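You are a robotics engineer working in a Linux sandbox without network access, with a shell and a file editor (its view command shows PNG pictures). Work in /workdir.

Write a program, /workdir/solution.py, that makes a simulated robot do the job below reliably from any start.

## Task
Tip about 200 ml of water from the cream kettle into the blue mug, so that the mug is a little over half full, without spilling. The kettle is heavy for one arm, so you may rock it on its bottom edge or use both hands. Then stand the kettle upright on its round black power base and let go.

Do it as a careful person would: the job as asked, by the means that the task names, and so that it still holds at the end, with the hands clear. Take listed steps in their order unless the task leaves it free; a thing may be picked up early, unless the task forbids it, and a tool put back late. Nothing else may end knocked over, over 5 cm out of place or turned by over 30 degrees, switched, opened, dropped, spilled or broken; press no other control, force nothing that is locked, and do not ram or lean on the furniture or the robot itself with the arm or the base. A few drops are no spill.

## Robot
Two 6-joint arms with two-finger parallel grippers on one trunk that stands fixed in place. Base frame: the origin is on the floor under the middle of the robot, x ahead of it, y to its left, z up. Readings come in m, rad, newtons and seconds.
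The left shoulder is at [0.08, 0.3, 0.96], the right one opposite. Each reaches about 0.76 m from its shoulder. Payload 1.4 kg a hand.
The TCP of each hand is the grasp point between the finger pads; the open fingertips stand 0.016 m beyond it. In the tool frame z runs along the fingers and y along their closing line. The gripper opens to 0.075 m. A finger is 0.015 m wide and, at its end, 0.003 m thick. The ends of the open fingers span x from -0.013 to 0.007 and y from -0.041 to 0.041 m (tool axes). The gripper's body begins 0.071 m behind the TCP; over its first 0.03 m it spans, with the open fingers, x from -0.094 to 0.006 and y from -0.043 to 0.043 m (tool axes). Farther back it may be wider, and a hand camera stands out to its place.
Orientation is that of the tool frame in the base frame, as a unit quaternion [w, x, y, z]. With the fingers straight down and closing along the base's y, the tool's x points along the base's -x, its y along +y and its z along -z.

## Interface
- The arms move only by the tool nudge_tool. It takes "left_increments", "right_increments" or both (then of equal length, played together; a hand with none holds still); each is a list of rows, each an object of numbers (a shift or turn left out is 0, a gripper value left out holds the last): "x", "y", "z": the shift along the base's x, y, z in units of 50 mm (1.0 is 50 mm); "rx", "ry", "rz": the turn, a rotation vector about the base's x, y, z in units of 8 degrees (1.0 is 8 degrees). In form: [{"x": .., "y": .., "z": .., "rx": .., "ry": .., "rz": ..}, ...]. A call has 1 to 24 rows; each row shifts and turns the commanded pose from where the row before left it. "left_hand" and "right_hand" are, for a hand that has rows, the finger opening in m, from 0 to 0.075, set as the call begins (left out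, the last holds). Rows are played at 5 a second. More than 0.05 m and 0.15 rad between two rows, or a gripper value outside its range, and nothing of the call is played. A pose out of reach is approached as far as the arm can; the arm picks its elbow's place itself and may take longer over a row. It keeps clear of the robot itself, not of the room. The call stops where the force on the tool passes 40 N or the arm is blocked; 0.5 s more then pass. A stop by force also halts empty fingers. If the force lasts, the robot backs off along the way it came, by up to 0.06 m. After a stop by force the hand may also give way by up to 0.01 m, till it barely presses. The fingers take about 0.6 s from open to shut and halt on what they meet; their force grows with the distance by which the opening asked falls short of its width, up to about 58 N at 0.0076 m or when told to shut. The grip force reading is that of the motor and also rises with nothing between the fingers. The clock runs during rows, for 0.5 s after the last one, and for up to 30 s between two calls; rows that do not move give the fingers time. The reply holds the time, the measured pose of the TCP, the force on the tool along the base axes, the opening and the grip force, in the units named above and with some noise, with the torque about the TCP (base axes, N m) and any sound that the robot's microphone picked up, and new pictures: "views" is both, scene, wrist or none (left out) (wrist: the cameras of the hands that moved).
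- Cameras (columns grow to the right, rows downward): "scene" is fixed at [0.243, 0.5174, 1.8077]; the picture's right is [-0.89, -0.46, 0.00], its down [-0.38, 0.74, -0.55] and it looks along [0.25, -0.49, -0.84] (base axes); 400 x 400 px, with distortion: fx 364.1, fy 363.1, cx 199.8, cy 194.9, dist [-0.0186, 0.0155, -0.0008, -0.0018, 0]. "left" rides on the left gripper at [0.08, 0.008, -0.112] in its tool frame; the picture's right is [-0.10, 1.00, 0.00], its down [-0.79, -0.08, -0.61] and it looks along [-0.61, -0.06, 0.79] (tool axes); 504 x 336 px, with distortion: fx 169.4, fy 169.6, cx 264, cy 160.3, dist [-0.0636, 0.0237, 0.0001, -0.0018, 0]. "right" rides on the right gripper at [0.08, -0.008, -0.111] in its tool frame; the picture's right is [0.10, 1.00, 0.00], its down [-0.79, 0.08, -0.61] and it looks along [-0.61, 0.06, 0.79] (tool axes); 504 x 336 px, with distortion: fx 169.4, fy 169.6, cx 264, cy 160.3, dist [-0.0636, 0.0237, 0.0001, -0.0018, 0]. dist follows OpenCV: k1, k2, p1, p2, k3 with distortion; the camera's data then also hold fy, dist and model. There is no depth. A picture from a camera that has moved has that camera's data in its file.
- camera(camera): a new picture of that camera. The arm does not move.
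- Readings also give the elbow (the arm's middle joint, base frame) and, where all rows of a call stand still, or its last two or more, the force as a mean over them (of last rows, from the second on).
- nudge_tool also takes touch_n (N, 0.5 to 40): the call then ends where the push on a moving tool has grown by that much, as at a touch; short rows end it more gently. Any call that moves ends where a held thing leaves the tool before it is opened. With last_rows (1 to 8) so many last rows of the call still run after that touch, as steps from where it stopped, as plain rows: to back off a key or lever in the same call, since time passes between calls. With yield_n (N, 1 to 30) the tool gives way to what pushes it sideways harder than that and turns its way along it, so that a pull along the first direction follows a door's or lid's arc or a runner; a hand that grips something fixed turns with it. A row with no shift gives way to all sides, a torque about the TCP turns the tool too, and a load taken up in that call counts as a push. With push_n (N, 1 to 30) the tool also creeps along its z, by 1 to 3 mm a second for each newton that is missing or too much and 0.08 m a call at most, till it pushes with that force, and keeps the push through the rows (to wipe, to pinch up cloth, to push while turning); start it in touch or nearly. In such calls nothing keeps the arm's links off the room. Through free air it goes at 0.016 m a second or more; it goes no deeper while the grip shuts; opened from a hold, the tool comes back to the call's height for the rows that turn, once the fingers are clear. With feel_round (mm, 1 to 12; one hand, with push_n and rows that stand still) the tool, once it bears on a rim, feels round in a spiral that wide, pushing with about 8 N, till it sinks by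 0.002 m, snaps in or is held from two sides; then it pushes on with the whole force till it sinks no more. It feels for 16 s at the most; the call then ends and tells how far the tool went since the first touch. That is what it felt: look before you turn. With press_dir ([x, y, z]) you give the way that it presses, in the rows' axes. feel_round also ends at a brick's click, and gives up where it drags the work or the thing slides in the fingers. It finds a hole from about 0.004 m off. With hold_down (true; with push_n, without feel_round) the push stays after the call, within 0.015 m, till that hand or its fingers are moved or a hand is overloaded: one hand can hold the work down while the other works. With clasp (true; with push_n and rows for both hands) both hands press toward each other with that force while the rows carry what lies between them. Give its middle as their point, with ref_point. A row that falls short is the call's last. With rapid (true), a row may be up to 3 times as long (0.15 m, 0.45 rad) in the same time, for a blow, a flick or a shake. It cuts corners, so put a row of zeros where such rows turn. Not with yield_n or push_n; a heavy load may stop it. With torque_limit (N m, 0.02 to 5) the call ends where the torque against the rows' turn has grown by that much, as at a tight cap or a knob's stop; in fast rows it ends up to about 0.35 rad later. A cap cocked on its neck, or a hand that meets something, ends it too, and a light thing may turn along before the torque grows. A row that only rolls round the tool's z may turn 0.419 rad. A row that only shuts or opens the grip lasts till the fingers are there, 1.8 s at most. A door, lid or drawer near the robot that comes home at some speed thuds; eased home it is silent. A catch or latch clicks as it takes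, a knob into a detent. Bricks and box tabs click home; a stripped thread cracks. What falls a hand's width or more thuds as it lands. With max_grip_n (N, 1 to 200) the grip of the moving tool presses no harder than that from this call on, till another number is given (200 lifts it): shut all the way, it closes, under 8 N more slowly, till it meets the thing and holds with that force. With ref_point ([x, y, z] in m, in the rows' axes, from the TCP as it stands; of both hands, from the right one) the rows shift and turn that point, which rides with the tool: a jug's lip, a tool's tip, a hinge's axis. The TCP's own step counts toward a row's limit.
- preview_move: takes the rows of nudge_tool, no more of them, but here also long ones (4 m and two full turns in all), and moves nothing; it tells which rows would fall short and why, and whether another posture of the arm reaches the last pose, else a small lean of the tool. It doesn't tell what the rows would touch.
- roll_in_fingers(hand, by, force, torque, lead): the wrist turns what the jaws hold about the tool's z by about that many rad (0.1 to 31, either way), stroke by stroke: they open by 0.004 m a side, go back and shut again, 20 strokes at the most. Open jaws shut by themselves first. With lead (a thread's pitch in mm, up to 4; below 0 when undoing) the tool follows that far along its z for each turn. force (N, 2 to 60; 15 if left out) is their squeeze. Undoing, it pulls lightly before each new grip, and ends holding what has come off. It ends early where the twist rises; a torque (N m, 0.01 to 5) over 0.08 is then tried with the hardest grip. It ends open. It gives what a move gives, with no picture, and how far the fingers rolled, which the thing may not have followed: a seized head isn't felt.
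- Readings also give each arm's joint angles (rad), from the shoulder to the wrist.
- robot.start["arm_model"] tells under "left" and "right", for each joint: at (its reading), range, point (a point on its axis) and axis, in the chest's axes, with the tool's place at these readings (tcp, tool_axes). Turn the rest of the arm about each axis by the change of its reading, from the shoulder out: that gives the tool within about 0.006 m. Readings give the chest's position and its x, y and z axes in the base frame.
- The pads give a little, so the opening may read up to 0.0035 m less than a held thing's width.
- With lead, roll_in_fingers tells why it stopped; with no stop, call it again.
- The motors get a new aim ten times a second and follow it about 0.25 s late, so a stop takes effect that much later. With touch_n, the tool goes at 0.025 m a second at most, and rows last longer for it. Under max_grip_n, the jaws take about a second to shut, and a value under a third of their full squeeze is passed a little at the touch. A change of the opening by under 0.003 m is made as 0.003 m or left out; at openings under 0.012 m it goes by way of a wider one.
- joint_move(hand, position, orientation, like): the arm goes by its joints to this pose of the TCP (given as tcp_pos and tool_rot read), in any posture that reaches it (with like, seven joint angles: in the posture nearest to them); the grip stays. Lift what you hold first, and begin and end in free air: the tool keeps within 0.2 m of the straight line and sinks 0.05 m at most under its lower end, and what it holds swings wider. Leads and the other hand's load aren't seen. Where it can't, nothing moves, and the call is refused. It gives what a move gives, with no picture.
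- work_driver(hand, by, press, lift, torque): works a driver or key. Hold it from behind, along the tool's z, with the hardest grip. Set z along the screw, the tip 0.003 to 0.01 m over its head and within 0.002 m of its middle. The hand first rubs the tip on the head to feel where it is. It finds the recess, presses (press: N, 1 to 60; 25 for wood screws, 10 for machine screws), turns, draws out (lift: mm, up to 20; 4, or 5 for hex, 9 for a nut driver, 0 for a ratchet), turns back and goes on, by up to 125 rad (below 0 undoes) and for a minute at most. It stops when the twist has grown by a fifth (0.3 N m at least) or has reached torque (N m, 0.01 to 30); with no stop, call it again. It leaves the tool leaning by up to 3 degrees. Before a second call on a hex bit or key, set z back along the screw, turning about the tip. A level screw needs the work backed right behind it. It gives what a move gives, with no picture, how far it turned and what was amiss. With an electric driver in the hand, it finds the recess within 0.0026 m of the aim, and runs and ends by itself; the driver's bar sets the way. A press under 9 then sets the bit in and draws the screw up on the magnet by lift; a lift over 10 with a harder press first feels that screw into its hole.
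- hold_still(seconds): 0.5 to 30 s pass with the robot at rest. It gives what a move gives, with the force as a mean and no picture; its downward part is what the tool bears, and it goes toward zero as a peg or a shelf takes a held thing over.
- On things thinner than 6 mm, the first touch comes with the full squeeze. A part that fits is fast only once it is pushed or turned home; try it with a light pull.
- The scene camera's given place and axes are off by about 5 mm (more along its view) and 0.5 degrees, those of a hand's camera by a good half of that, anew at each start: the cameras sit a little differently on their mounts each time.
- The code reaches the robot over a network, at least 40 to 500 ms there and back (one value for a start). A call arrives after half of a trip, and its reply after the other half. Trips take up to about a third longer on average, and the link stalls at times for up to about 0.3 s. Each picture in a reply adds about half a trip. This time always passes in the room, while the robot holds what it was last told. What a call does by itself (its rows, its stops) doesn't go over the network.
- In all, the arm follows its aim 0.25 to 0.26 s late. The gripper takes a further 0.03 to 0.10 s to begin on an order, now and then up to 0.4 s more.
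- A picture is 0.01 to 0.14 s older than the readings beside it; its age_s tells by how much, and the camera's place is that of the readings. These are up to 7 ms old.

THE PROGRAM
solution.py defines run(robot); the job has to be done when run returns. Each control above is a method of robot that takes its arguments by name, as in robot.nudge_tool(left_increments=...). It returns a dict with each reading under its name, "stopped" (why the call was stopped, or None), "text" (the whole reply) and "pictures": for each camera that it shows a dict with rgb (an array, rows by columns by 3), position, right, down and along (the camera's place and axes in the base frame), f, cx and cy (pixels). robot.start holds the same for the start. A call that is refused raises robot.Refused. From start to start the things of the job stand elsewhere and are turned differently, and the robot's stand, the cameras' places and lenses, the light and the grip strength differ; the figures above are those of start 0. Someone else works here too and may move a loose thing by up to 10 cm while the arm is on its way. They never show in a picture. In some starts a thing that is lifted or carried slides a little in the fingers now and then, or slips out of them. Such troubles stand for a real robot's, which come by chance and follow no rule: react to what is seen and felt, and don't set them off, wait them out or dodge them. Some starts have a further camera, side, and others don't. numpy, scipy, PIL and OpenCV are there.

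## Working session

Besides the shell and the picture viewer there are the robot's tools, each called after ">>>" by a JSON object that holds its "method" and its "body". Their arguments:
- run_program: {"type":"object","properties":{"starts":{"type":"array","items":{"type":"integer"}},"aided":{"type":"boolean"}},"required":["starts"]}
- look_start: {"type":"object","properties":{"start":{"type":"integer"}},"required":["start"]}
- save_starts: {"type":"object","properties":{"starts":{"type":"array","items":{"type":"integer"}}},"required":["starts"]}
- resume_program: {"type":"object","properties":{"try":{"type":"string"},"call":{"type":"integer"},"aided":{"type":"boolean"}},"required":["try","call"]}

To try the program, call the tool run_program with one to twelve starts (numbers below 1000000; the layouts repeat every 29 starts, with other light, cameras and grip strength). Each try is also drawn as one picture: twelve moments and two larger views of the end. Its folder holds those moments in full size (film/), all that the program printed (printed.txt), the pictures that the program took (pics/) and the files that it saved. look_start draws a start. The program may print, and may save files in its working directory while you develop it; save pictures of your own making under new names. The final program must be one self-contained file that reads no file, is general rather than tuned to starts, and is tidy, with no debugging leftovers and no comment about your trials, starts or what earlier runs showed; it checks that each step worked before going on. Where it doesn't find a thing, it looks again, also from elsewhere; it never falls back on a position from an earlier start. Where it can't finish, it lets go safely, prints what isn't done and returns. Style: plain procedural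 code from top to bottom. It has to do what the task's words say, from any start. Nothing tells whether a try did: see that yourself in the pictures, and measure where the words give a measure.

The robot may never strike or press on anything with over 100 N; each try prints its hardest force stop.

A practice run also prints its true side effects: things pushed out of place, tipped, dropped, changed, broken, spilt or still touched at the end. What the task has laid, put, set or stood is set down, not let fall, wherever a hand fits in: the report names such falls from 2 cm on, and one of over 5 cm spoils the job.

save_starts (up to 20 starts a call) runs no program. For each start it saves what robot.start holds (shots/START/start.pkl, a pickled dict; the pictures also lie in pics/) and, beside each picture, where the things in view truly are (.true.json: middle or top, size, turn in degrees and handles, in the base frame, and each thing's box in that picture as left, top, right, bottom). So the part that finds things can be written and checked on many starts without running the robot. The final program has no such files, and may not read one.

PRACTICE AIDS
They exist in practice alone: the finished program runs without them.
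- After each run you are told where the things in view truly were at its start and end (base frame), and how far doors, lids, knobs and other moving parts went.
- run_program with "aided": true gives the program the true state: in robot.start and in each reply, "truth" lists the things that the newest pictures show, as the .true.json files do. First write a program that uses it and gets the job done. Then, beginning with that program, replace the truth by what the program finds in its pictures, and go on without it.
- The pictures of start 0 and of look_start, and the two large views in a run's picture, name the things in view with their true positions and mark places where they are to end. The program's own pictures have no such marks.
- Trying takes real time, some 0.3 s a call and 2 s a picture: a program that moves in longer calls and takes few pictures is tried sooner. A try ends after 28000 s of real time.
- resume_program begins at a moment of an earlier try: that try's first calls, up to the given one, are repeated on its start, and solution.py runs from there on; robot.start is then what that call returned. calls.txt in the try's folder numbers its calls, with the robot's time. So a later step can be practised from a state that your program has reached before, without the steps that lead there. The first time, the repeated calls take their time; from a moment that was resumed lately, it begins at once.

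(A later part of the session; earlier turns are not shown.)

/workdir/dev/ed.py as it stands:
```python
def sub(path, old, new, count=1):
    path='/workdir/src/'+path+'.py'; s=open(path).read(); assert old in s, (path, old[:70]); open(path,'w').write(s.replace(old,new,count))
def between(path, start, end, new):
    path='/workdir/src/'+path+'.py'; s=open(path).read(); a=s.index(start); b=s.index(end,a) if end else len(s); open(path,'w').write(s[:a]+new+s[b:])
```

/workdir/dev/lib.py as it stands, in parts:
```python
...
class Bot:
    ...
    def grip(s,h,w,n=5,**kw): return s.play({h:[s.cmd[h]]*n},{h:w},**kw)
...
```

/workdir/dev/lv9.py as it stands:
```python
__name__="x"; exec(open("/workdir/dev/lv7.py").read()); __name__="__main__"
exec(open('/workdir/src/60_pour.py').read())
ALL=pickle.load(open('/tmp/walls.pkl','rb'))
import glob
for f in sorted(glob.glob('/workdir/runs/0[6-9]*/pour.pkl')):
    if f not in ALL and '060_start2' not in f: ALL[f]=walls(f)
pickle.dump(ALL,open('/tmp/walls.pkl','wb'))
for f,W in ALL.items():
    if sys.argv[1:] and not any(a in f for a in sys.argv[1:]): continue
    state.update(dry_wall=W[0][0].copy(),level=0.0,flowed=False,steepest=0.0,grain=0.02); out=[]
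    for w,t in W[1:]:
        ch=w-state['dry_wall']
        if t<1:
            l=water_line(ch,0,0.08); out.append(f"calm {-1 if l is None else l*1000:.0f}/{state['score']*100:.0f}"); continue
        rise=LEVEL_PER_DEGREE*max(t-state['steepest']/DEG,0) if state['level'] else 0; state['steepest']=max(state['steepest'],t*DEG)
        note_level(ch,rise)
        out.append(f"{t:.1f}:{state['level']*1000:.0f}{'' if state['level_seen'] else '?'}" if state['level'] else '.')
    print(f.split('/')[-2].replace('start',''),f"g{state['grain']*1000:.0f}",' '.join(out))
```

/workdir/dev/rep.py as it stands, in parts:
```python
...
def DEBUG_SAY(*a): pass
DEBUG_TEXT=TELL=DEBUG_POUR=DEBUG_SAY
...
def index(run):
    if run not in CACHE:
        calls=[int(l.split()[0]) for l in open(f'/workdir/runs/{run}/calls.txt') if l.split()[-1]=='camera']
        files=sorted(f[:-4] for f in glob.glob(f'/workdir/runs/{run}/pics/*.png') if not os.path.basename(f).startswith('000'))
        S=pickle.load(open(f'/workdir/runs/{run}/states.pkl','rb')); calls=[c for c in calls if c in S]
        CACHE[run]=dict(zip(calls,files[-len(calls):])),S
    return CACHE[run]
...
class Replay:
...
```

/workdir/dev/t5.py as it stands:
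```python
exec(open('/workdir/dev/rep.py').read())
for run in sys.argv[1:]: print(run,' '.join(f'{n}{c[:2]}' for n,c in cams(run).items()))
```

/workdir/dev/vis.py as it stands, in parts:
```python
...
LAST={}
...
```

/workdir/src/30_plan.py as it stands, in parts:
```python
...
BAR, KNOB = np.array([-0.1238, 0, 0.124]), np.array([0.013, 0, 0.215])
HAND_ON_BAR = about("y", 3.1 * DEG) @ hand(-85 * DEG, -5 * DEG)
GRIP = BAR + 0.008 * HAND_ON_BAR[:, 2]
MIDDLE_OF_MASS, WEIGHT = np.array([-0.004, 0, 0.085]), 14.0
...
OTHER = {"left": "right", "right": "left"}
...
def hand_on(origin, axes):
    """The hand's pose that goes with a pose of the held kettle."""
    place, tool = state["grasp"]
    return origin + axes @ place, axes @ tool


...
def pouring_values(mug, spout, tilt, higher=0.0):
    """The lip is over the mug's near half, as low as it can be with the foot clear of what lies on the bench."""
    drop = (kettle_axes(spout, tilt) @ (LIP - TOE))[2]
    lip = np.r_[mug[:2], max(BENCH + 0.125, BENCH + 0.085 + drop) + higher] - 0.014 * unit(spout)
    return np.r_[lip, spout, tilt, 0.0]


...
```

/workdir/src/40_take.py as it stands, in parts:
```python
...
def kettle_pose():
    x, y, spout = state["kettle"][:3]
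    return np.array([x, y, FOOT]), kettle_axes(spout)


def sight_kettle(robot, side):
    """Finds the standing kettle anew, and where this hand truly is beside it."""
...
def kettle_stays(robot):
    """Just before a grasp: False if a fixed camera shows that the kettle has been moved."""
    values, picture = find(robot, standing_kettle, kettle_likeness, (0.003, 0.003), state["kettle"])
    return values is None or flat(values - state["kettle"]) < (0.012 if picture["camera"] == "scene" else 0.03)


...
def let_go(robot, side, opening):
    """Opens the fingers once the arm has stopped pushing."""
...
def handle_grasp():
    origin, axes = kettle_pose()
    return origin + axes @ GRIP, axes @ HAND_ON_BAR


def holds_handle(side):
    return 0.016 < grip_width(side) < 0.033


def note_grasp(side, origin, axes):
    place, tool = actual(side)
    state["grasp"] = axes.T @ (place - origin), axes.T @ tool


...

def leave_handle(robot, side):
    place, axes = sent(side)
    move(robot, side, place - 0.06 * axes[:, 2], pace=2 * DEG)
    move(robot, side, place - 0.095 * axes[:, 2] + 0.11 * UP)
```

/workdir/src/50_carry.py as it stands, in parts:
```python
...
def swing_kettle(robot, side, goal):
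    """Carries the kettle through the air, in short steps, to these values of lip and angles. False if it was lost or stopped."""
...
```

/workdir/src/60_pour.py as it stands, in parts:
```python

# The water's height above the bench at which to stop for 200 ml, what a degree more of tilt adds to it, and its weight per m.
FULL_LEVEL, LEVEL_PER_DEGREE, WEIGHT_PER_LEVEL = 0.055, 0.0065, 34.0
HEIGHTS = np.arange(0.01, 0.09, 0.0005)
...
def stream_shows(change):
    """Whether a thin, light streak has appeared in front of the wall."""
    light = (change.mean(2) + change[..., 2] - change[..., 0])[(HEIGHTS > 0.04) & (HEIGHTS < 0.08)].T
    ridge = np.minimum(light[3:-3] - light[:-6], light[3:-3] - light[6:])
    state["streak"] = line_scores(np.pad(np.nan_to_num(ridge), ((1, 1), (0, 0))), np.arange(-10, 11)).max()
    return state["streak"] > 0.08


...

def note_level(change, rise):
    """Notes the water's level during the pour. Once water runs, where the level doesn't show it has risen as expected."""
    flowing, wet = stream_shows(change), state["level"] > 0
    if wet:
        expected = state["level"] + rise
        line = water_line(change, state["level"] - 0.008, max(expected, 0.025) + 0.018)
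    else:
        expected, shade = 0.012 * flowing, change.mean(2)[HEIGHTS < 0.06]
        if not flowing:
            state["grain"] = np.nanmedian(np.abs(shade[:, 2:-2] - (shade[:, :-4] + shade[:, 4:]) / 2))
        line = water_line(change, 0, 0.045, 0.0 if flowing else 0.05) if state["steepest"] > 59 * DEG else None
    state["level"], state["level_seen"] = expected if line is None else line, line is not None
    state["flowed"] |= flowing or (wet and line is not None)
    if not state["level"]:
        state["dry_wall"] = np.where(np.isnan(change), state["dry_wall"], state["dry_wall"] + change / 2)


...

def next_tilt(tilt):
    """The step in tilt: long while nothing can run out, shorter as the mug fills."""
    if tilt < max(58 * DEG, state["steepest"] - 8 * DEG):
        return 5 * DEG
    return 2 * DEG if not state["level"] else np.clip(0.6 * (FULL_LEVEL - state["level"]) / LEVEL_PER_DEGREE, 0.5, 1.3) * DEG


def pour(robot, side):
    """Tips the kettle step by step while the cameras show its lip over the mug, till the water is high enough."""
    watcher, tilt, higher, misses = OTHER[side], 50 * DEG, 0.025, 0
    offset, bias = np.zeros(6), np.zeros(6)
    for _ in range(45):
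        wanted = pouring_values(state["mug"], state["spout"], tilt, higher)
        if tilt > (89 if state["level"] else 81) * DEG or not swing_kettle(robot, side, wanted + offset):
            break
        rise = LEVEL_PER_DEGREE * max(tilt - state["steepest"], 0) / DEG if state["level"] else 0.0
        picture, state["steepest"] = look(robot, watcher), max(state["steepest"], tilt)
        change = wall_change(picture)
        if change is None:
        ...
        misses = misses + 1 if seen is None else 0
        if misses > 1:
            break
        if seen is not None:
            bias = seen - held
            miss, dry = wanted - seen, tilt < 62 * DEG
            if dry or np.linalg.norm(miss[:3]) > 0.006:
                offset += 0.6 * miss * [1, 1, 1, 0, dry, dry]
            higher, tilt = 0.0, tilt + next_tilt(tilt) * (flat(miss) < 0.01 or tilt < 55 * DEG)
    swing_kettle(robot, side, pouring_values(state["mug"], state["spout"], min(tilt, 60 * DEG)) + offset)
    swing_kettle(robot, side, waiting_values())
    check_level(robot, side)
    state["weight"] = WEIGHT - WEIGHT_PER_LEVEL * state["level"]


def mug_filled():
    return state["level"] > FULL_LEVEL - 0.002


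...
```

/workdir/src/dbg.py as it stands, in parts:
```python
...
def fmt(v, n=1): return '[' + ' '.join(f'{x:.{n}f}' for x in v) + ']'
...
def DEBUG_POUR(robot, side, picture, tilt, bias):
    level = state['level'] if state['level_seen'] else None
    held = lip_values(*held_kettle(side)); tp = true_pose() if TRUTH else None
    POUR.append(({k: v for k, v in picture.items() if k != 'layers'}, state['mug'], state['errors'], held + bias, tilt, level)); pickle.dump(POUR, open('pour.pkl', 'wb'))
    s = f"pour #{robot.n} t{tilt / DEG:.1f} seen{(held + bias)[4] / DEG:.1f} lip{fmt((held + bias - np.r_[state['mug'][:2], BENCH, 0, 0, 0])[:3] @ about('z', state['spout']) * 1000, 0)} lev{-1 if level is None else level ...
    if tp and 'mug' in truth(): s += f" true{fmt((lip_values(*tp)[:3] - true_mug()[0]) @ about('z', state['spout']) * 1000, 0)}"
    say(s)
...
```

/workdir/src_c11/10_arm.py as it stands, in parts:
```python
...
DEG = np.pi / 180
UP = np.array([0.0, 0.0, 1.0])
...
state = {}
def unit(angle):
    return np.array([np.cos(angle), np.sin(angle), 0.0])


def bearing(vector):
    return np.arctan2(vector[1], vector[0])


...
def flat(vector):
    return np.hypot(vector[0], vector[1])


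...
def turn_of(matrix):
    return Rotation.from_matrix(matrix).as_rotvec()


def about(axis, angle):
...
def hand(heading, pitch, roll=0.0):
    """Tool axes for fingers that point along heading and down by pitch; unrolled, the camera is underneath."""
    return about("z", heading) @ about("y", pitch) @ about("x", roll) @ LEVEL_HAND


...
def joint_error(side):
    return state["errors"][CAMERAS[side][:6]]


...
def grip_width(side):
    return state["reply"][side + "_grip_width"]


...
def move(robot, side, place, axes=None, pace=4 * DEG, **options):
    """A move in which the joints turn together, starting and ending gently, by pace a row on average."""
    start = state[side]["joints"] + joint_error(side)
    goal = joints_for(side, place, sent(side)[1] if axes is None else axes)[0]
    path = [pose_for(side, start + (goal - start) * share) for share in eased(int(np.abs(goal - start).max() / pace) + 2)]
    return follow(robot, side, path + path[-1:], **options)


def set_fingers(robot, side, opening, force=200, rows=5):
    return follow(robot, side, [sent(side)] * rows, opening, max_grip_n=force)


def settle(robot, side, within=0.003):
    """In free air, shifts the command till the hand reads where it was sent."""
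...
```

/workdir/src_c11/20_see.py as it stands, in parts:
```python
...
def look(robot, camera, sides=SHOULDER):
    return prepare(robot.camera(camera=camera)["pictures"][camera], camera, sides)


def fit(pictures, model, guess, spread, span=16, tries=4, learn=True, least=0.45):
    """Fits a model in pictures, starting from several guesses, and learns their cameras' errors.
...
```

```bash
cd /workdir; python - <<'E'
exec(open('/workdir/dev/rep.py').read())
S=index('069_start79')[1]
r=pickle.loads(S[92])['reply']; print(r['stopped'][:500])
for n in range(141,150):
    r=pickle.loads(S[n])['reply']; print(n,(r.get('stopped') or '')[:0], (r.get('stopped') or '')[-150:])
E
sed -n '208,218p' runs/069_start69/calls.txt | tr '\n' ';'; python dev/t5.py 069_start79 | tr ' ' '\n' | grep le | tr '\n' ' '; python dev/t5.py 069_start81 | tr ' ' '\n' | grep le | tr '\n' ' '
```

```text
stopped in row 6 (left hand): the force on the tool passed its limit at 40 N (the readings are from after the stop); the commanded pose is now the measured one
141  
142  
143  
144  
145  
146  
147  
148  
149  
208 305.3 s nudge_tool;209 308.3 s nudge_tool;210 308.3 s camera;211 308.5 s camera;212 309.8 s nudge_tool;213 312.6 s nudge_tool;214 316.0 s nudge_tool;215 317.9 s nudge_tool;216 323.4 s nudge_tool;217 325.3 s nudge_tool;218 325.4 s camera;2le 79le 82le 89le 91le 97le 114le 117le 123le 131le 134le 140le 142le 145le 156le 234le 256le 265le 2le 78le 81le 87le 89le 92le 102le 182le 
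```

```bash
cd /workdir; python - <<'E'
exec(open('dev/ed.py').read())
sub('30_plan','hand(-85 * DEG, -5 * DEG)\nGRIP = BAR + 0.008','hand(-85 * DEG, -2 * DEG)\nGRIP = BAR + 0.006')
between('40_take','    place, tool = state["grasp"]\n    DEBUG_TEXT("  grasp"','def leave_handle','''    miss, spin = state["grasp"][0] - GRIP, turn_of(state["grasp"][1] @ HAND_ON_BAR.T)
    DEBUG_TEXT("  grasp", np.round(miss * 1000), np.round(spin / DEG, 1), grip_width(side))
    return holds_handle(side) and grip_width(side) < 0.0243 and miss[1:].max() < 0.011 and flat(spin) < 8 * DEG


def shut_on_handle(robot, side):
    """Shuts the fingers and learns from the hand's own picture where it truly is. Gives how far that is from the best grip."""
    set_fingers(robot, side, 0.0, rows=6)
    DEBUG_SAY(robot, side, "handle")
    values = fit([look(robot, side, [side])], standing_kettle, state["kettle"], [0.002, 0.002, 0.06, 0, 0], 8, 8, least=0.55)
    if values is not None:
        state["kettle"] = values
    note_grasp(side, *kettle_pose())
    DEBUG_TEXT("  shut", np.round((state["grasp"][0] - GRIP) * 1000), np.round(turn_of(state["grasp"][1] @ HAND_ON_BAR.T) / DEG, 1), grip_width(side))
    return np.abs(state["grasp"][0] - GRIP).max()


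def take_handle(robot, side):
    """Takes the handle from the side, one finger between it and the kettle."""
    before, axes = handle_grasp()
    heading = bearing(axes[:, 2])
    move(robot, side, before - 0.145 * unit(heading) + 0.08 * UP, hand(heading + 10 * DEG, 30 * DEG), opening=0.05)
    if not sight_kettle(robot, side) or flat(handle_grasp()[0] - before) > 0.025:
        return False
    place, axes = handle_grasp()
    if (move(robot, side, place - 0.075 * axes[:, 2] + 0.05 * UP, axes) and move(robot, side, place - 0.055 * axes[:, 2] + 0.005 * UP, pace=2 * DEG)
            and settle(robot, side) and kettle_stays(robot)):
        for allowed in (0.006, 0.008, 0.012):
            if not (move(robot, side, *handle_grasp(), 2 * DEG) and settle(robot, side)):
                break
            if shut_on_handle(robot, side) < allowed and holds_handle(side):
                return True
            let_go(robot, side, 0.05)
    leave_handle(robot, side)
    return False


''')
sub('40_take','move(robot, side, place - 0.06 * axes[:, 2], pace=2 * DEG)','move(robot, side, place - 0.06 * axes[:, 2] + 0.012 * UP, pace=2 * DEG)')
# level
sub('60_pour','''# The water's height above the bench at which to stop for 200 ml, what a degree more of tilt adds to it, and its weight per m.
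FULL_LEVEL, LEVEL_PER_DEGREE, WEIGHT_PER_LEVEL = 0.055, 0.0065, 34.0''','''# The height of 200 ml of water above the bench, what a degree more of tilt adds to it, and the water's weight per m of it.
FULL_LEVEL, LEVEL_PER_DEGREE, WEIGHT_PER_LEVEL = 0.06, 0.0068, 34.0''')
sub('60_pour','return state["streak"] > 0.08','return state["streak"] > 0.06 + state["grain"]')
sub('60_pour','''        if not flowing:
            state["grain"] = np.nanmedian(np.abs(shade[:, 2:-2] - (shade[:, :-4] + shade[:, 4:]) / 2))
''','''        grain = np.nanmedian(np.abs(shade[:, 2:-2] - (shade[:, :-4] + shade[:, 4:]) / 2))
        if 0 < grain < state["grain"]:
            state["grain"] = grain
''')
sub('70_run','grain=0.02','grain=0.05')
between('60_pour','def next_tilt','def pour(','''def next_tilt(tilt, lacking):
    """The step in tilt: long while nothing can run out, shorter as the mug fills."""
    if tilt < max(58 * DEG, state["steepest"] - 8 * DEG):
        return 5 * DEG
    return 2 * DEG if not state["level"] else np.clip(0.8 * lacking / LEVEL_PER_DEGREE, 0.5, 1.3) * DEG


''')
sub('60_pour','''    watcher, tilt, higher, misses = OTHER[side], 50 * DEG, 0.025, 0
''','''    watcher, tilt, higher, misses, to_come = OTHER[side], 50 * DEG, 0.025, 0, 0.0
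''')
sub('60_pour','''        note_level(change, rise)
        DEBUG_POUR(robot, side, picture, tilt, bias)
        if state["level"] > FULL_LEVEL:
            break
''','''        note_level(change, to_come + rise / 2)
        DEBUG_POUR(robot, side, picture, tilt, bias)
        to_come = rise / 2
        lacking = FULL_LEVEL - state["level"] - to_come
        if lacking < 0.003:
            break
''')
sub('60_pour','tilt + next_tilt(tilt) *','tilt + next_tilt(tilt, lacking) *')
sub('60_pour','''    swing_kettle(robot, side, pouring_values(state["mug"], state["spout"], min(tilt''','''    state["level"] += to_come
    swing_kettle(robot, side, pouring_values(state["mug"], state["spout"], min(tilt''')
sub('60_pour','FULL_LEVEL - 0.002','FULL_LEVEL - 0.0065')
sub('60_pour','till the water is high enough."""','till the water is high enough.\n\n    Half of what a step lets out is still to come when its picture is taken."""')
E
sed -i 's/grain=0.02/grain=0.05/' dev/lv9.py; python dev/lv9.py 069 060_start1 065_start71| cut -c1-200
cat > dev/t16.py <<'E'
exec(open('/workdir/dev/rep.py').read())
G0=BAR+0.008*(about("y", 3.1 * DEG) @ hand(-85 * DEG, -5 * DEG))[:,2]; H0=about("y", 3.1 * DEG) @ hand(-85 * DEG, -5 * DEG)
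import re
for s in (79,2,63,68,69,81,104,110,116,122):
  run=f'069_start{s}'
  for n in re.findall(r'^handle #(\d+)',open(f'/workdir/runs/{run}/log.txt').read(),re.M)[:2]:
    R=Replay(run,int(n)+1); side='left'; e0=joint_error(side).copy(); k0=state['kettle'].copy()
    values = fit([look(R, side, [side])], standing_kettle, state["kettle"], [0.002, 0.002, 0.06, 0, 0], 8, 8, least=0.55); f=LAST['fit']
    if values is not None: state['kettle']=values
    note_grasp(side,*kettle_pose())
    print(s,n,f'q{f[4][0]:.2f}/{f[5][0]:.2f}',fmt((state['grasp'][0]-G0)*1000,0),fmt(turn_of(state['grasp'][1]@H0.T)/DEG),'derr',fmt((joint_error(side)-e0)/DEG),'dk',fmt((state['kettle']-k0)[:3]*[1000,1000,57]))
E
python dev/t16.py
```

```text
060_1 g4 . . . . . . . . . 72.0:13 73.3:21? 74.6:17 75.9:21 77.2:30 78.5:38 79.8:48 80.6:57 81.1:64 calm 65/28
060_14 g9 . . . . . . . . 74.0:13 76.0:16 77.3:26 78.6:37 79.9:49 80.6:56 81.1:65 calm 66/14
060_17 g7 . . . . . . . . 73.3:13 74.6:22 75.9:30 77.2:36 78.5:45 79.7:54 80.2:61 calm 63/24
065_71 g24 . . . . . . . . . . 71.7:12? 73.0:13 74.3:19 75.6:26 76.9:35 78.2:46 79.1:57 calm 61/17
069_104 g12 . . . . . . . . 74.0:12? 75.3:18 76.6:24 77.9:36 79.2:43 80.3:48 81.0:57 calm 59/20
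069_110 g9 . . . . . . . 72.0:13 73.3:14 74.6:23 75.9:32 77.2:44 78.3:50 78.8:53 79.3:56 calm 57/24
069_116 g5 . . . . . . . 72.0:13 73.3:13 74.6:14 75.9:24 77.2:32 78.5:43 79.6:52 80.1:55 calm 57/27
069_122 g19 . . . . . . . 72.0:12? 73.3:13 74.6:20 75.9:30 77.2:40 78.5:51 79.0:57 calm 58/15
069_2 g6 . . . . . . . . 74.0:13 75.3:19 76.6:27 77.9:35 79.2:45 80.1:49 80.7:57 calm 59/24
069_63 g18 . . . . . . . 72.0:12? 73.3:14 74.6:20 75.9:26 77.2:33 78.5:43 79.8:50 80.3:53? 80.8:56? calm 67/20
069_68 g28 . . . . . . . . . 76.0:13 77.3:23 78.6:33 79.9:40 81.2:51 81.7:64 calm 67/18
069_69 g16 . . . . . . . . . 74.0:13 75.3:20 76.6:28 77.9:36 79.2:46 80.1:54 80.6:60 calm 66/15
069_79 g12 . . . . . . . . 74.0:12? 76.0:13 77.3:25 78.6:34 79.9:44 80.9:56 calm 61/26
069_81 g14 . . . . . . . . 74.0:13 75.3:23 76.6:31 77.9:41 79.2:53 79.7:58 calm 58/26
79 88 q0.49/0.25 [-2 -1 0] [-0.3 1.8 -0.0] derr [0.0 0.0 0.0 0.0 0.0 0.0] dk [0.0 0.0 0.0]
79 122 q0.50/0.27 [-2 -0 1] [-0.3 1.6 -0.2] derr [0.0 0.0 0.0 0.0 0.0 0.0] dk [0.0 0.0 0.0]
2 89 q0.73/0.24 [0 -1 -1] [-0.1 0.2 0.4] derr [0.0 0.0 0.0 0.0 0.0 0.0] dk [0.0 0.0 0.0]
2 118 q0.73/0.24 [1 -2 1] [-0.6 1.0 0.1] derr [0.0 0.0 0.0 0.0 0.0 0.0] dk [0.0 0.0 0.0]
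63 104 q0.78/0.26 [2 -2 2] [-0.5 0.3 0.4] derr [-0.0 0.0 -0.0 -0.0 0.0 0.0] dk [-0.0 0.1 -0.1]
68 94 q0.72/0.27 [0 -0 -3] [0.2 0.3 1.1] derr [0.0 -0.3 0.9 -0.6 0.0 -0.0] dk [0.7 -0.3 -0.7]
69 88 q0.70/0.26 [3 -1 -1] [-0.7 0.6 1.0] derr [-0.2 0.0 0.2 0.0 0.2 -0.2] dk [0.3 -0.0 -0.3]
81 86 q0.63/0.28 [1 -1 1] [-0.5 0.1 -0.7] derr [-0.0 0.8 -1.4 0.8 -0.0 0.0] dk [-0.6 0.3 0.5]
104 108 q0.60/0.27 [0 -2 -3] [0.7 0.1 -0.4] derr [-0.1 0.7 -1.1 0.6 0.0 -0.0] dk [-0.4 0.2 0.4]
110 87 q0.65/0.27 [2 1 3] [-0.5 0.2 0.1] derr [-0.1 0.1 -0.6 0.5 0.4 -0.1] dk [-0.2 0.1 0.8]
116 68 q0.76/0.28 [1 2 -1] [-0.3 0.4 -0.3] derr [-0.0 0.0 0.1 -0.1 -0.0 -0.0] dk [0.2 -0.0 0.6]
122 52 q0.72/0.25 [0 -4 1] [-0.3 0.4 -0.0] derr [-0.1 0.5 -0.9 0.5 0.1 -0.0] dk [-0.5 0.2 -0.2]
```

```bash
cd /workdir && wc -l src/*.py && cat src/10_arm.py
```

```text
  227 src/10_arm.py
  406 src/20_see.py
  142 src/30_plan.py
  213 src/40_take.py
  164 src/50_carry.py
  198 src/60_pour.py
   51 src/70_run.py
   92 src/dbg.py
 1493 total
import cv2
import numpy as np
from scipy.ndimage import median_filter
from scipy.optimize import differential_evolution
from scipy.spatial.transform import Rotation

DEG = np.pi / 180
UP = np.array([0.0, 0.0, 1.0])

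# The arms: joints are base turn, shoulder, elbow, wrist pitch, wrist yaw and roll.
SHOULDER = {"left": np.array([0.06, 0.3, 0.96]), "right": np.array([0.06, -0.3, 0.96])}
UPPER_ARM, FOREARM, WRIST_LINK, ELBOW_BEND = 0.264, 0.25234, 0.074, 0.24008
WRIST_TO_TCP = np.array([0.044, 0.0, 0.1663])
LEVEL_HAND = np.array([[0, 0, 1.0], [0, 1, 0], [-1, 0, 0]])
JOINT_LOW = np.array([-140, -85, 19, -86, -86, -116]) * DEG
JOINT_HIGH = np.array([140, 116, 170, 86, 86, 116]) * DEG
STIFFNESS = np.array([80, 80, 80, 10.5, 10.5, 10.5])
FRICTION = np.array([0.2, 0.7, 0.6, 0.45, 0.35, 0.35]) * DEG
DROOP = np.array([0.0, 0.3, -0.2, -0.5, 0.0, 0.0]) * DEG

# Each camera's error has twelve numbers: in the joints of its arm, then a turn and a shift on its mount.
CAMERAS = {"left": np.arange(12), "right": 12 + np.arange(12), "scene": 24 + np.arange(12), "side": 36 + np.arange(12)}
HAND_DOUBT = np.r_[np.array([1.2, 1.8, 1.8, 3, 2.7, 3, 0.3, 0.3, 0.3]) * DEG, 0.0017, 0.0017, 0.0035]
FIXED_DOUBT = np.r_[np.zeros(6), np.full(3, 0.5 * DEG), 0.005, 0.005, 0.01]
JOINT_PLAY = 0.25 * DEG

# The newest reply, the cameras' errors and the doubt in them, what each arm was told, and what is known of the things.
state = {}


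def unit(angle):
    return np.array([np.cos(angle), np.sin(angle), 0.0])


def bearing(vector):
    return np.arctan2(vector[1], vector[0])


def wrap(angle):
    return (angle + np.pi) % (2 * np.pi) - np.pi


def flat(vector):
    return np.hypot(vector[0], vector[1])


def turn(vector):
    return Rotation.from_rotvec(vector).as_matrix()


def turn_of(matrix):
    return Rotation.from_matrix(matrix).as_rotvec()


def about(axis, angle):
    c, s = np.cos(angle), np.sin(angle)
    if axis == "x":
        return np.array([[1, 0, 0], [0, c, -s], [0, s, c]])
    if axis == "y":
        return np.array([[c, 0, s], [0, 1, 0], [-s, 0, c]])
    return np.array([[c, -s, 0], [s, c, 0], [0, 0, 1]])


def hand(heading, pitch, roll=0.0):
    """Tool axes for fingers that point along heading and down by pitch; unrolled, the camera is underneath."""
    return about("z", heading) @ about("y", pitch) @ about("x", roll) @ LEVEL_HAND


def joints_for(side, place, axes):
    """Joint angles for a tool pose, and the reach in m that is to spare there."""
    wrist = place - axes @ WRIST_TO_TCP - SHOULDER[side]
    swing = bearing(wrist)
    local = about("z", -swing) @ axes @ LEVEL_HAND.T
    yaw = np.arcsin(np.clip(local[1, 0], -1, 1))
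    pitch = np.arctan2(-local[2, 0], local[0, 0])
    rest = (about("y", pitch) @ about("z", yaw)).T @ local
    out = flat(wrist) - 0.02 - WRIST_LINK * np.cos(pitch)
    up = wrist[2] + WRIST_LINK * np.sin(pitch)
    span = np.hypot(out, up)
    reached = min(span, UPPER_ARM + FOREARM - 0.0012)
    bend = np.arccos(max((reached**2 - UPPER_ARM**2 - FOREARM**2) / (2 * UPPER_ARM * FOREARM), -1))
    shoulder = np.arctan2(out, up) - np.arctan2(FOREARM * np.sin(bend), UPPER_ARM + FOREARM * np.cos(bend))
    elbow = bend + ELBOW_BEND
    angles = [swing, shoulder, elbow, pitch + np.pi / 2 - shoulder - elbow, yaw, np.arctan2(rest[2, 1], rest[1, 1])]
    return np.array(angles), UPPER_ARM + FOREARM - span


def arm_points(side, joints):
    """Shoulder, elbow, forearm's end, wrist and TCP for these joint angles, and the tool axes."""
    swing, shoulder, elbow, wrist_pitch, yaw, roll = joints
    fore, pitch = shoulder + elbow - ELBOW_BEND, shoulder + elbow + wrist_pitch - np.pi / 2
    links = [[0.02, 0, 0], [UPPER_ARM * np.sin(shoulder), 0, UPPER_ARM * np.cos(shoulder)],
             [FOREARM * np.sin(fore), 0, FOREARM * np.cos(fore)],
             [WRIST_LINK * np.cos(pitch), 0, -WRIST_LINK * np.sin(pitch)]]
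    points = np.cumsum(links, axis=0) @ about("z", swing).T + SHOULDER[side]
    axes = about("z", swing) @ about("y", pitch) @ about("z", yaw) @ about("x", roll) @ LEVEL_HAND
    return np.vstack([points, points[-1] + axes @ WRIST_TO_TCP]), axes


def pose_for(side, joints):
    points, axes = arm_points(side, joints)
    return points[-1], axes


def joint_error(side):
    return state["errors"][CAMERAS[side][:6]]


def joints_to(side, place, axes):
    """As joints_for, but as the joints will read: allows for the error last seen in their readings."""
    joints, spare = joints_for(side, place, axes)
    return joints - joint_error(side), spare


def spare_reach(side, place, axes):
    """Reach to spare at a pose; below zero it is too far, or beyond a joint's range."""
    joints, spare = joints_to(side, place, axes)
    beyond = np.delete(np.maximum(JOINT_LOW - joints, joints - JOINT_HIGH), 2).max()
    return min(spare, -0.3 * beyond)


def give(side, joints, load):
    """How far each joint has to be told beyond its angle for the TCP to exert a load (force, then torque)."""
    place, axes = pose_for(side, joints)
    nearby = [pose_for(side, joints + 1e-5 * step) for step in np.eye(6)]
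    levers = np.array([np.r_[p - place, turn_of(a @ axes.T)] for p, a in nearby]) / 1e-5
    return levers @ load / STIFFNESS


def measured(side):
    w, x, y, z = state["reply"][side + "_tool_rot"]
    return np.array(state["reply"][side + "_tcp_pos"]), Rotation.from_quat([x, y, z, w]).as_matrix()


def grip_width(side):
    return state["reply"][side + "_grip_width"]


def read_joints(side):
    return joints_for(side, *measured(side))[0]


def actual(side):
    return pose_for(side, read_joints(side) + joint_error(side))


def sent(side):
    return pose_for(side, state[side]["joints"] + joint_error(side))


def restart_from_here(side, told=None):
    """Takes the arm to be meant where it is. Unless its command is known, it hangs free and a little short of it."""
    arm, joints = state[side], read_joints(side)
    arm.update(joints=joints, told=told or pose_for(side, joints + DROOP + FRICTION * arm["way"]))


def eased(count):
    return (1 - np.cos(np.pi * np.arange(1, count + 1) / count)) / 2


def aim_for(side, place, axes, load=None):
    """What to tell a hand next for it to come to a pose, allowing for the joints' droop and friction and for a load."""
    arm, joints = state[side], joints_to(side, place, axes)[0]
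    arm["way"] = np.clip(arm["way"] + (joints - arm["joints"]) / (0.4 * DEG), -1, 1)
    arm["joints"] = joints
    extra = np.zeros(6) if load is None else give(side, joints, load)
    return pose_for(side, np.clip(joints + DROOP + extra + (FRICTION + 0.1 * np.abs(extra)) * arm["way"], JOINT_LOW, JOINT_HIGH))


def went_through(side, reply):
    state["reply"] = reply
    if reply["stopped"]:
        print(f"The {side} arm {reply['stopped'][:80]}")
        restart_from_here(side, told=measured(side))
    return not reply["stopped"]


def follow(robot, side, poses, opening=None, loads=None, **options):
    """Takes a hand through poses, a row or more for each. False if it was stopped."""
    rows = []
    for index, pose in enumerate(poses):
        (start, start_axes), (goal, goal_axes) = state[side]["told"], aim_for(side, *pose, loads and loads[index])
        shift, spin = goal - start, turn_of(goal_axes @ start_axes.T)
        count = int(max(np.linalg.norm(shift) / 0.048, np.linalg.norm(spin) / 0.145)) + 1
        rows += [dict(zip(("x", "y", "z", "rx", "ry", "rz"), (np.r_[shift / 0.05, spin / (8 * DEG)] / count).tolist()))] * count
        state[side]["told"] = goal, goal_axes
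    if opening is not None:
        options[side + "_hand"] = opening
    return all(went_through(side, robot.nudge_tool(**{side + "_increments": rows[first:first + 24]}, **options))
               for first in range(0, len(rows), 24))


def step(robot, side, pose, load):
    """A short move under load. It goes by the joints, as rows count as blocked where the arm rests far below its command."""
    place, axes = aim_for(side, *pose, load)
    try:
        reply = robot.joint_move(hand=side, position=place.tolist(), orientation=Rotation.from_matrix(axes).as_quat()[[3, 0, 1, 2]].tolist(),
                                 like=list(state["reply"][side + "_joint angles"]))
    except robot.Refused as refusal:
        DEBUG_TEXT("refused", refusal)
        return follow(robot, side, [pose], loads=[load])
    state[side]["told"] = place, axes
    return went_through(side, reply)


def move(robot, side, place, axes=None, pace=4 * DEG, **options):
    """A move in which the joints turn together, starting and ending gently, by pace a row on average."""
    start = state[side]["joints"] + joint_error(side)
    goal = joints_for(side, place, sent(side)[1] if axes is None else axes)[0]
    path = [pose_for(side, start + (goal - start) * share) for share in eased(int(np.abs(goal - start).max() / pace) + 2)]
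    return follow(robot, side, path + path[-1:], **options)


def set_fingers(robot, side, opening, force=200, rows=5):
    return follow(robot, side, [sent(side)] * rows, opening, max_grip_n=force)


def settle(robot, side, within=0.003):
    """In free air, shifts the command till the hand reads where it was sent."""
    for _ in range(3):
        (place, axes), (goal, goal_axes), (told, told_axes) = actual(side), sent(side), state[side]["told"]
        if np.linalg.norm(place - goal) < within:
            break
        state[side]["told"] = told + 0.7 * (place - goal), turn(0.5 * turn_of(axes @ goal_axes.T)) @ told_axes
        if not follow(robot, side, [sent(side)] * 3):
            return False
    return True
```

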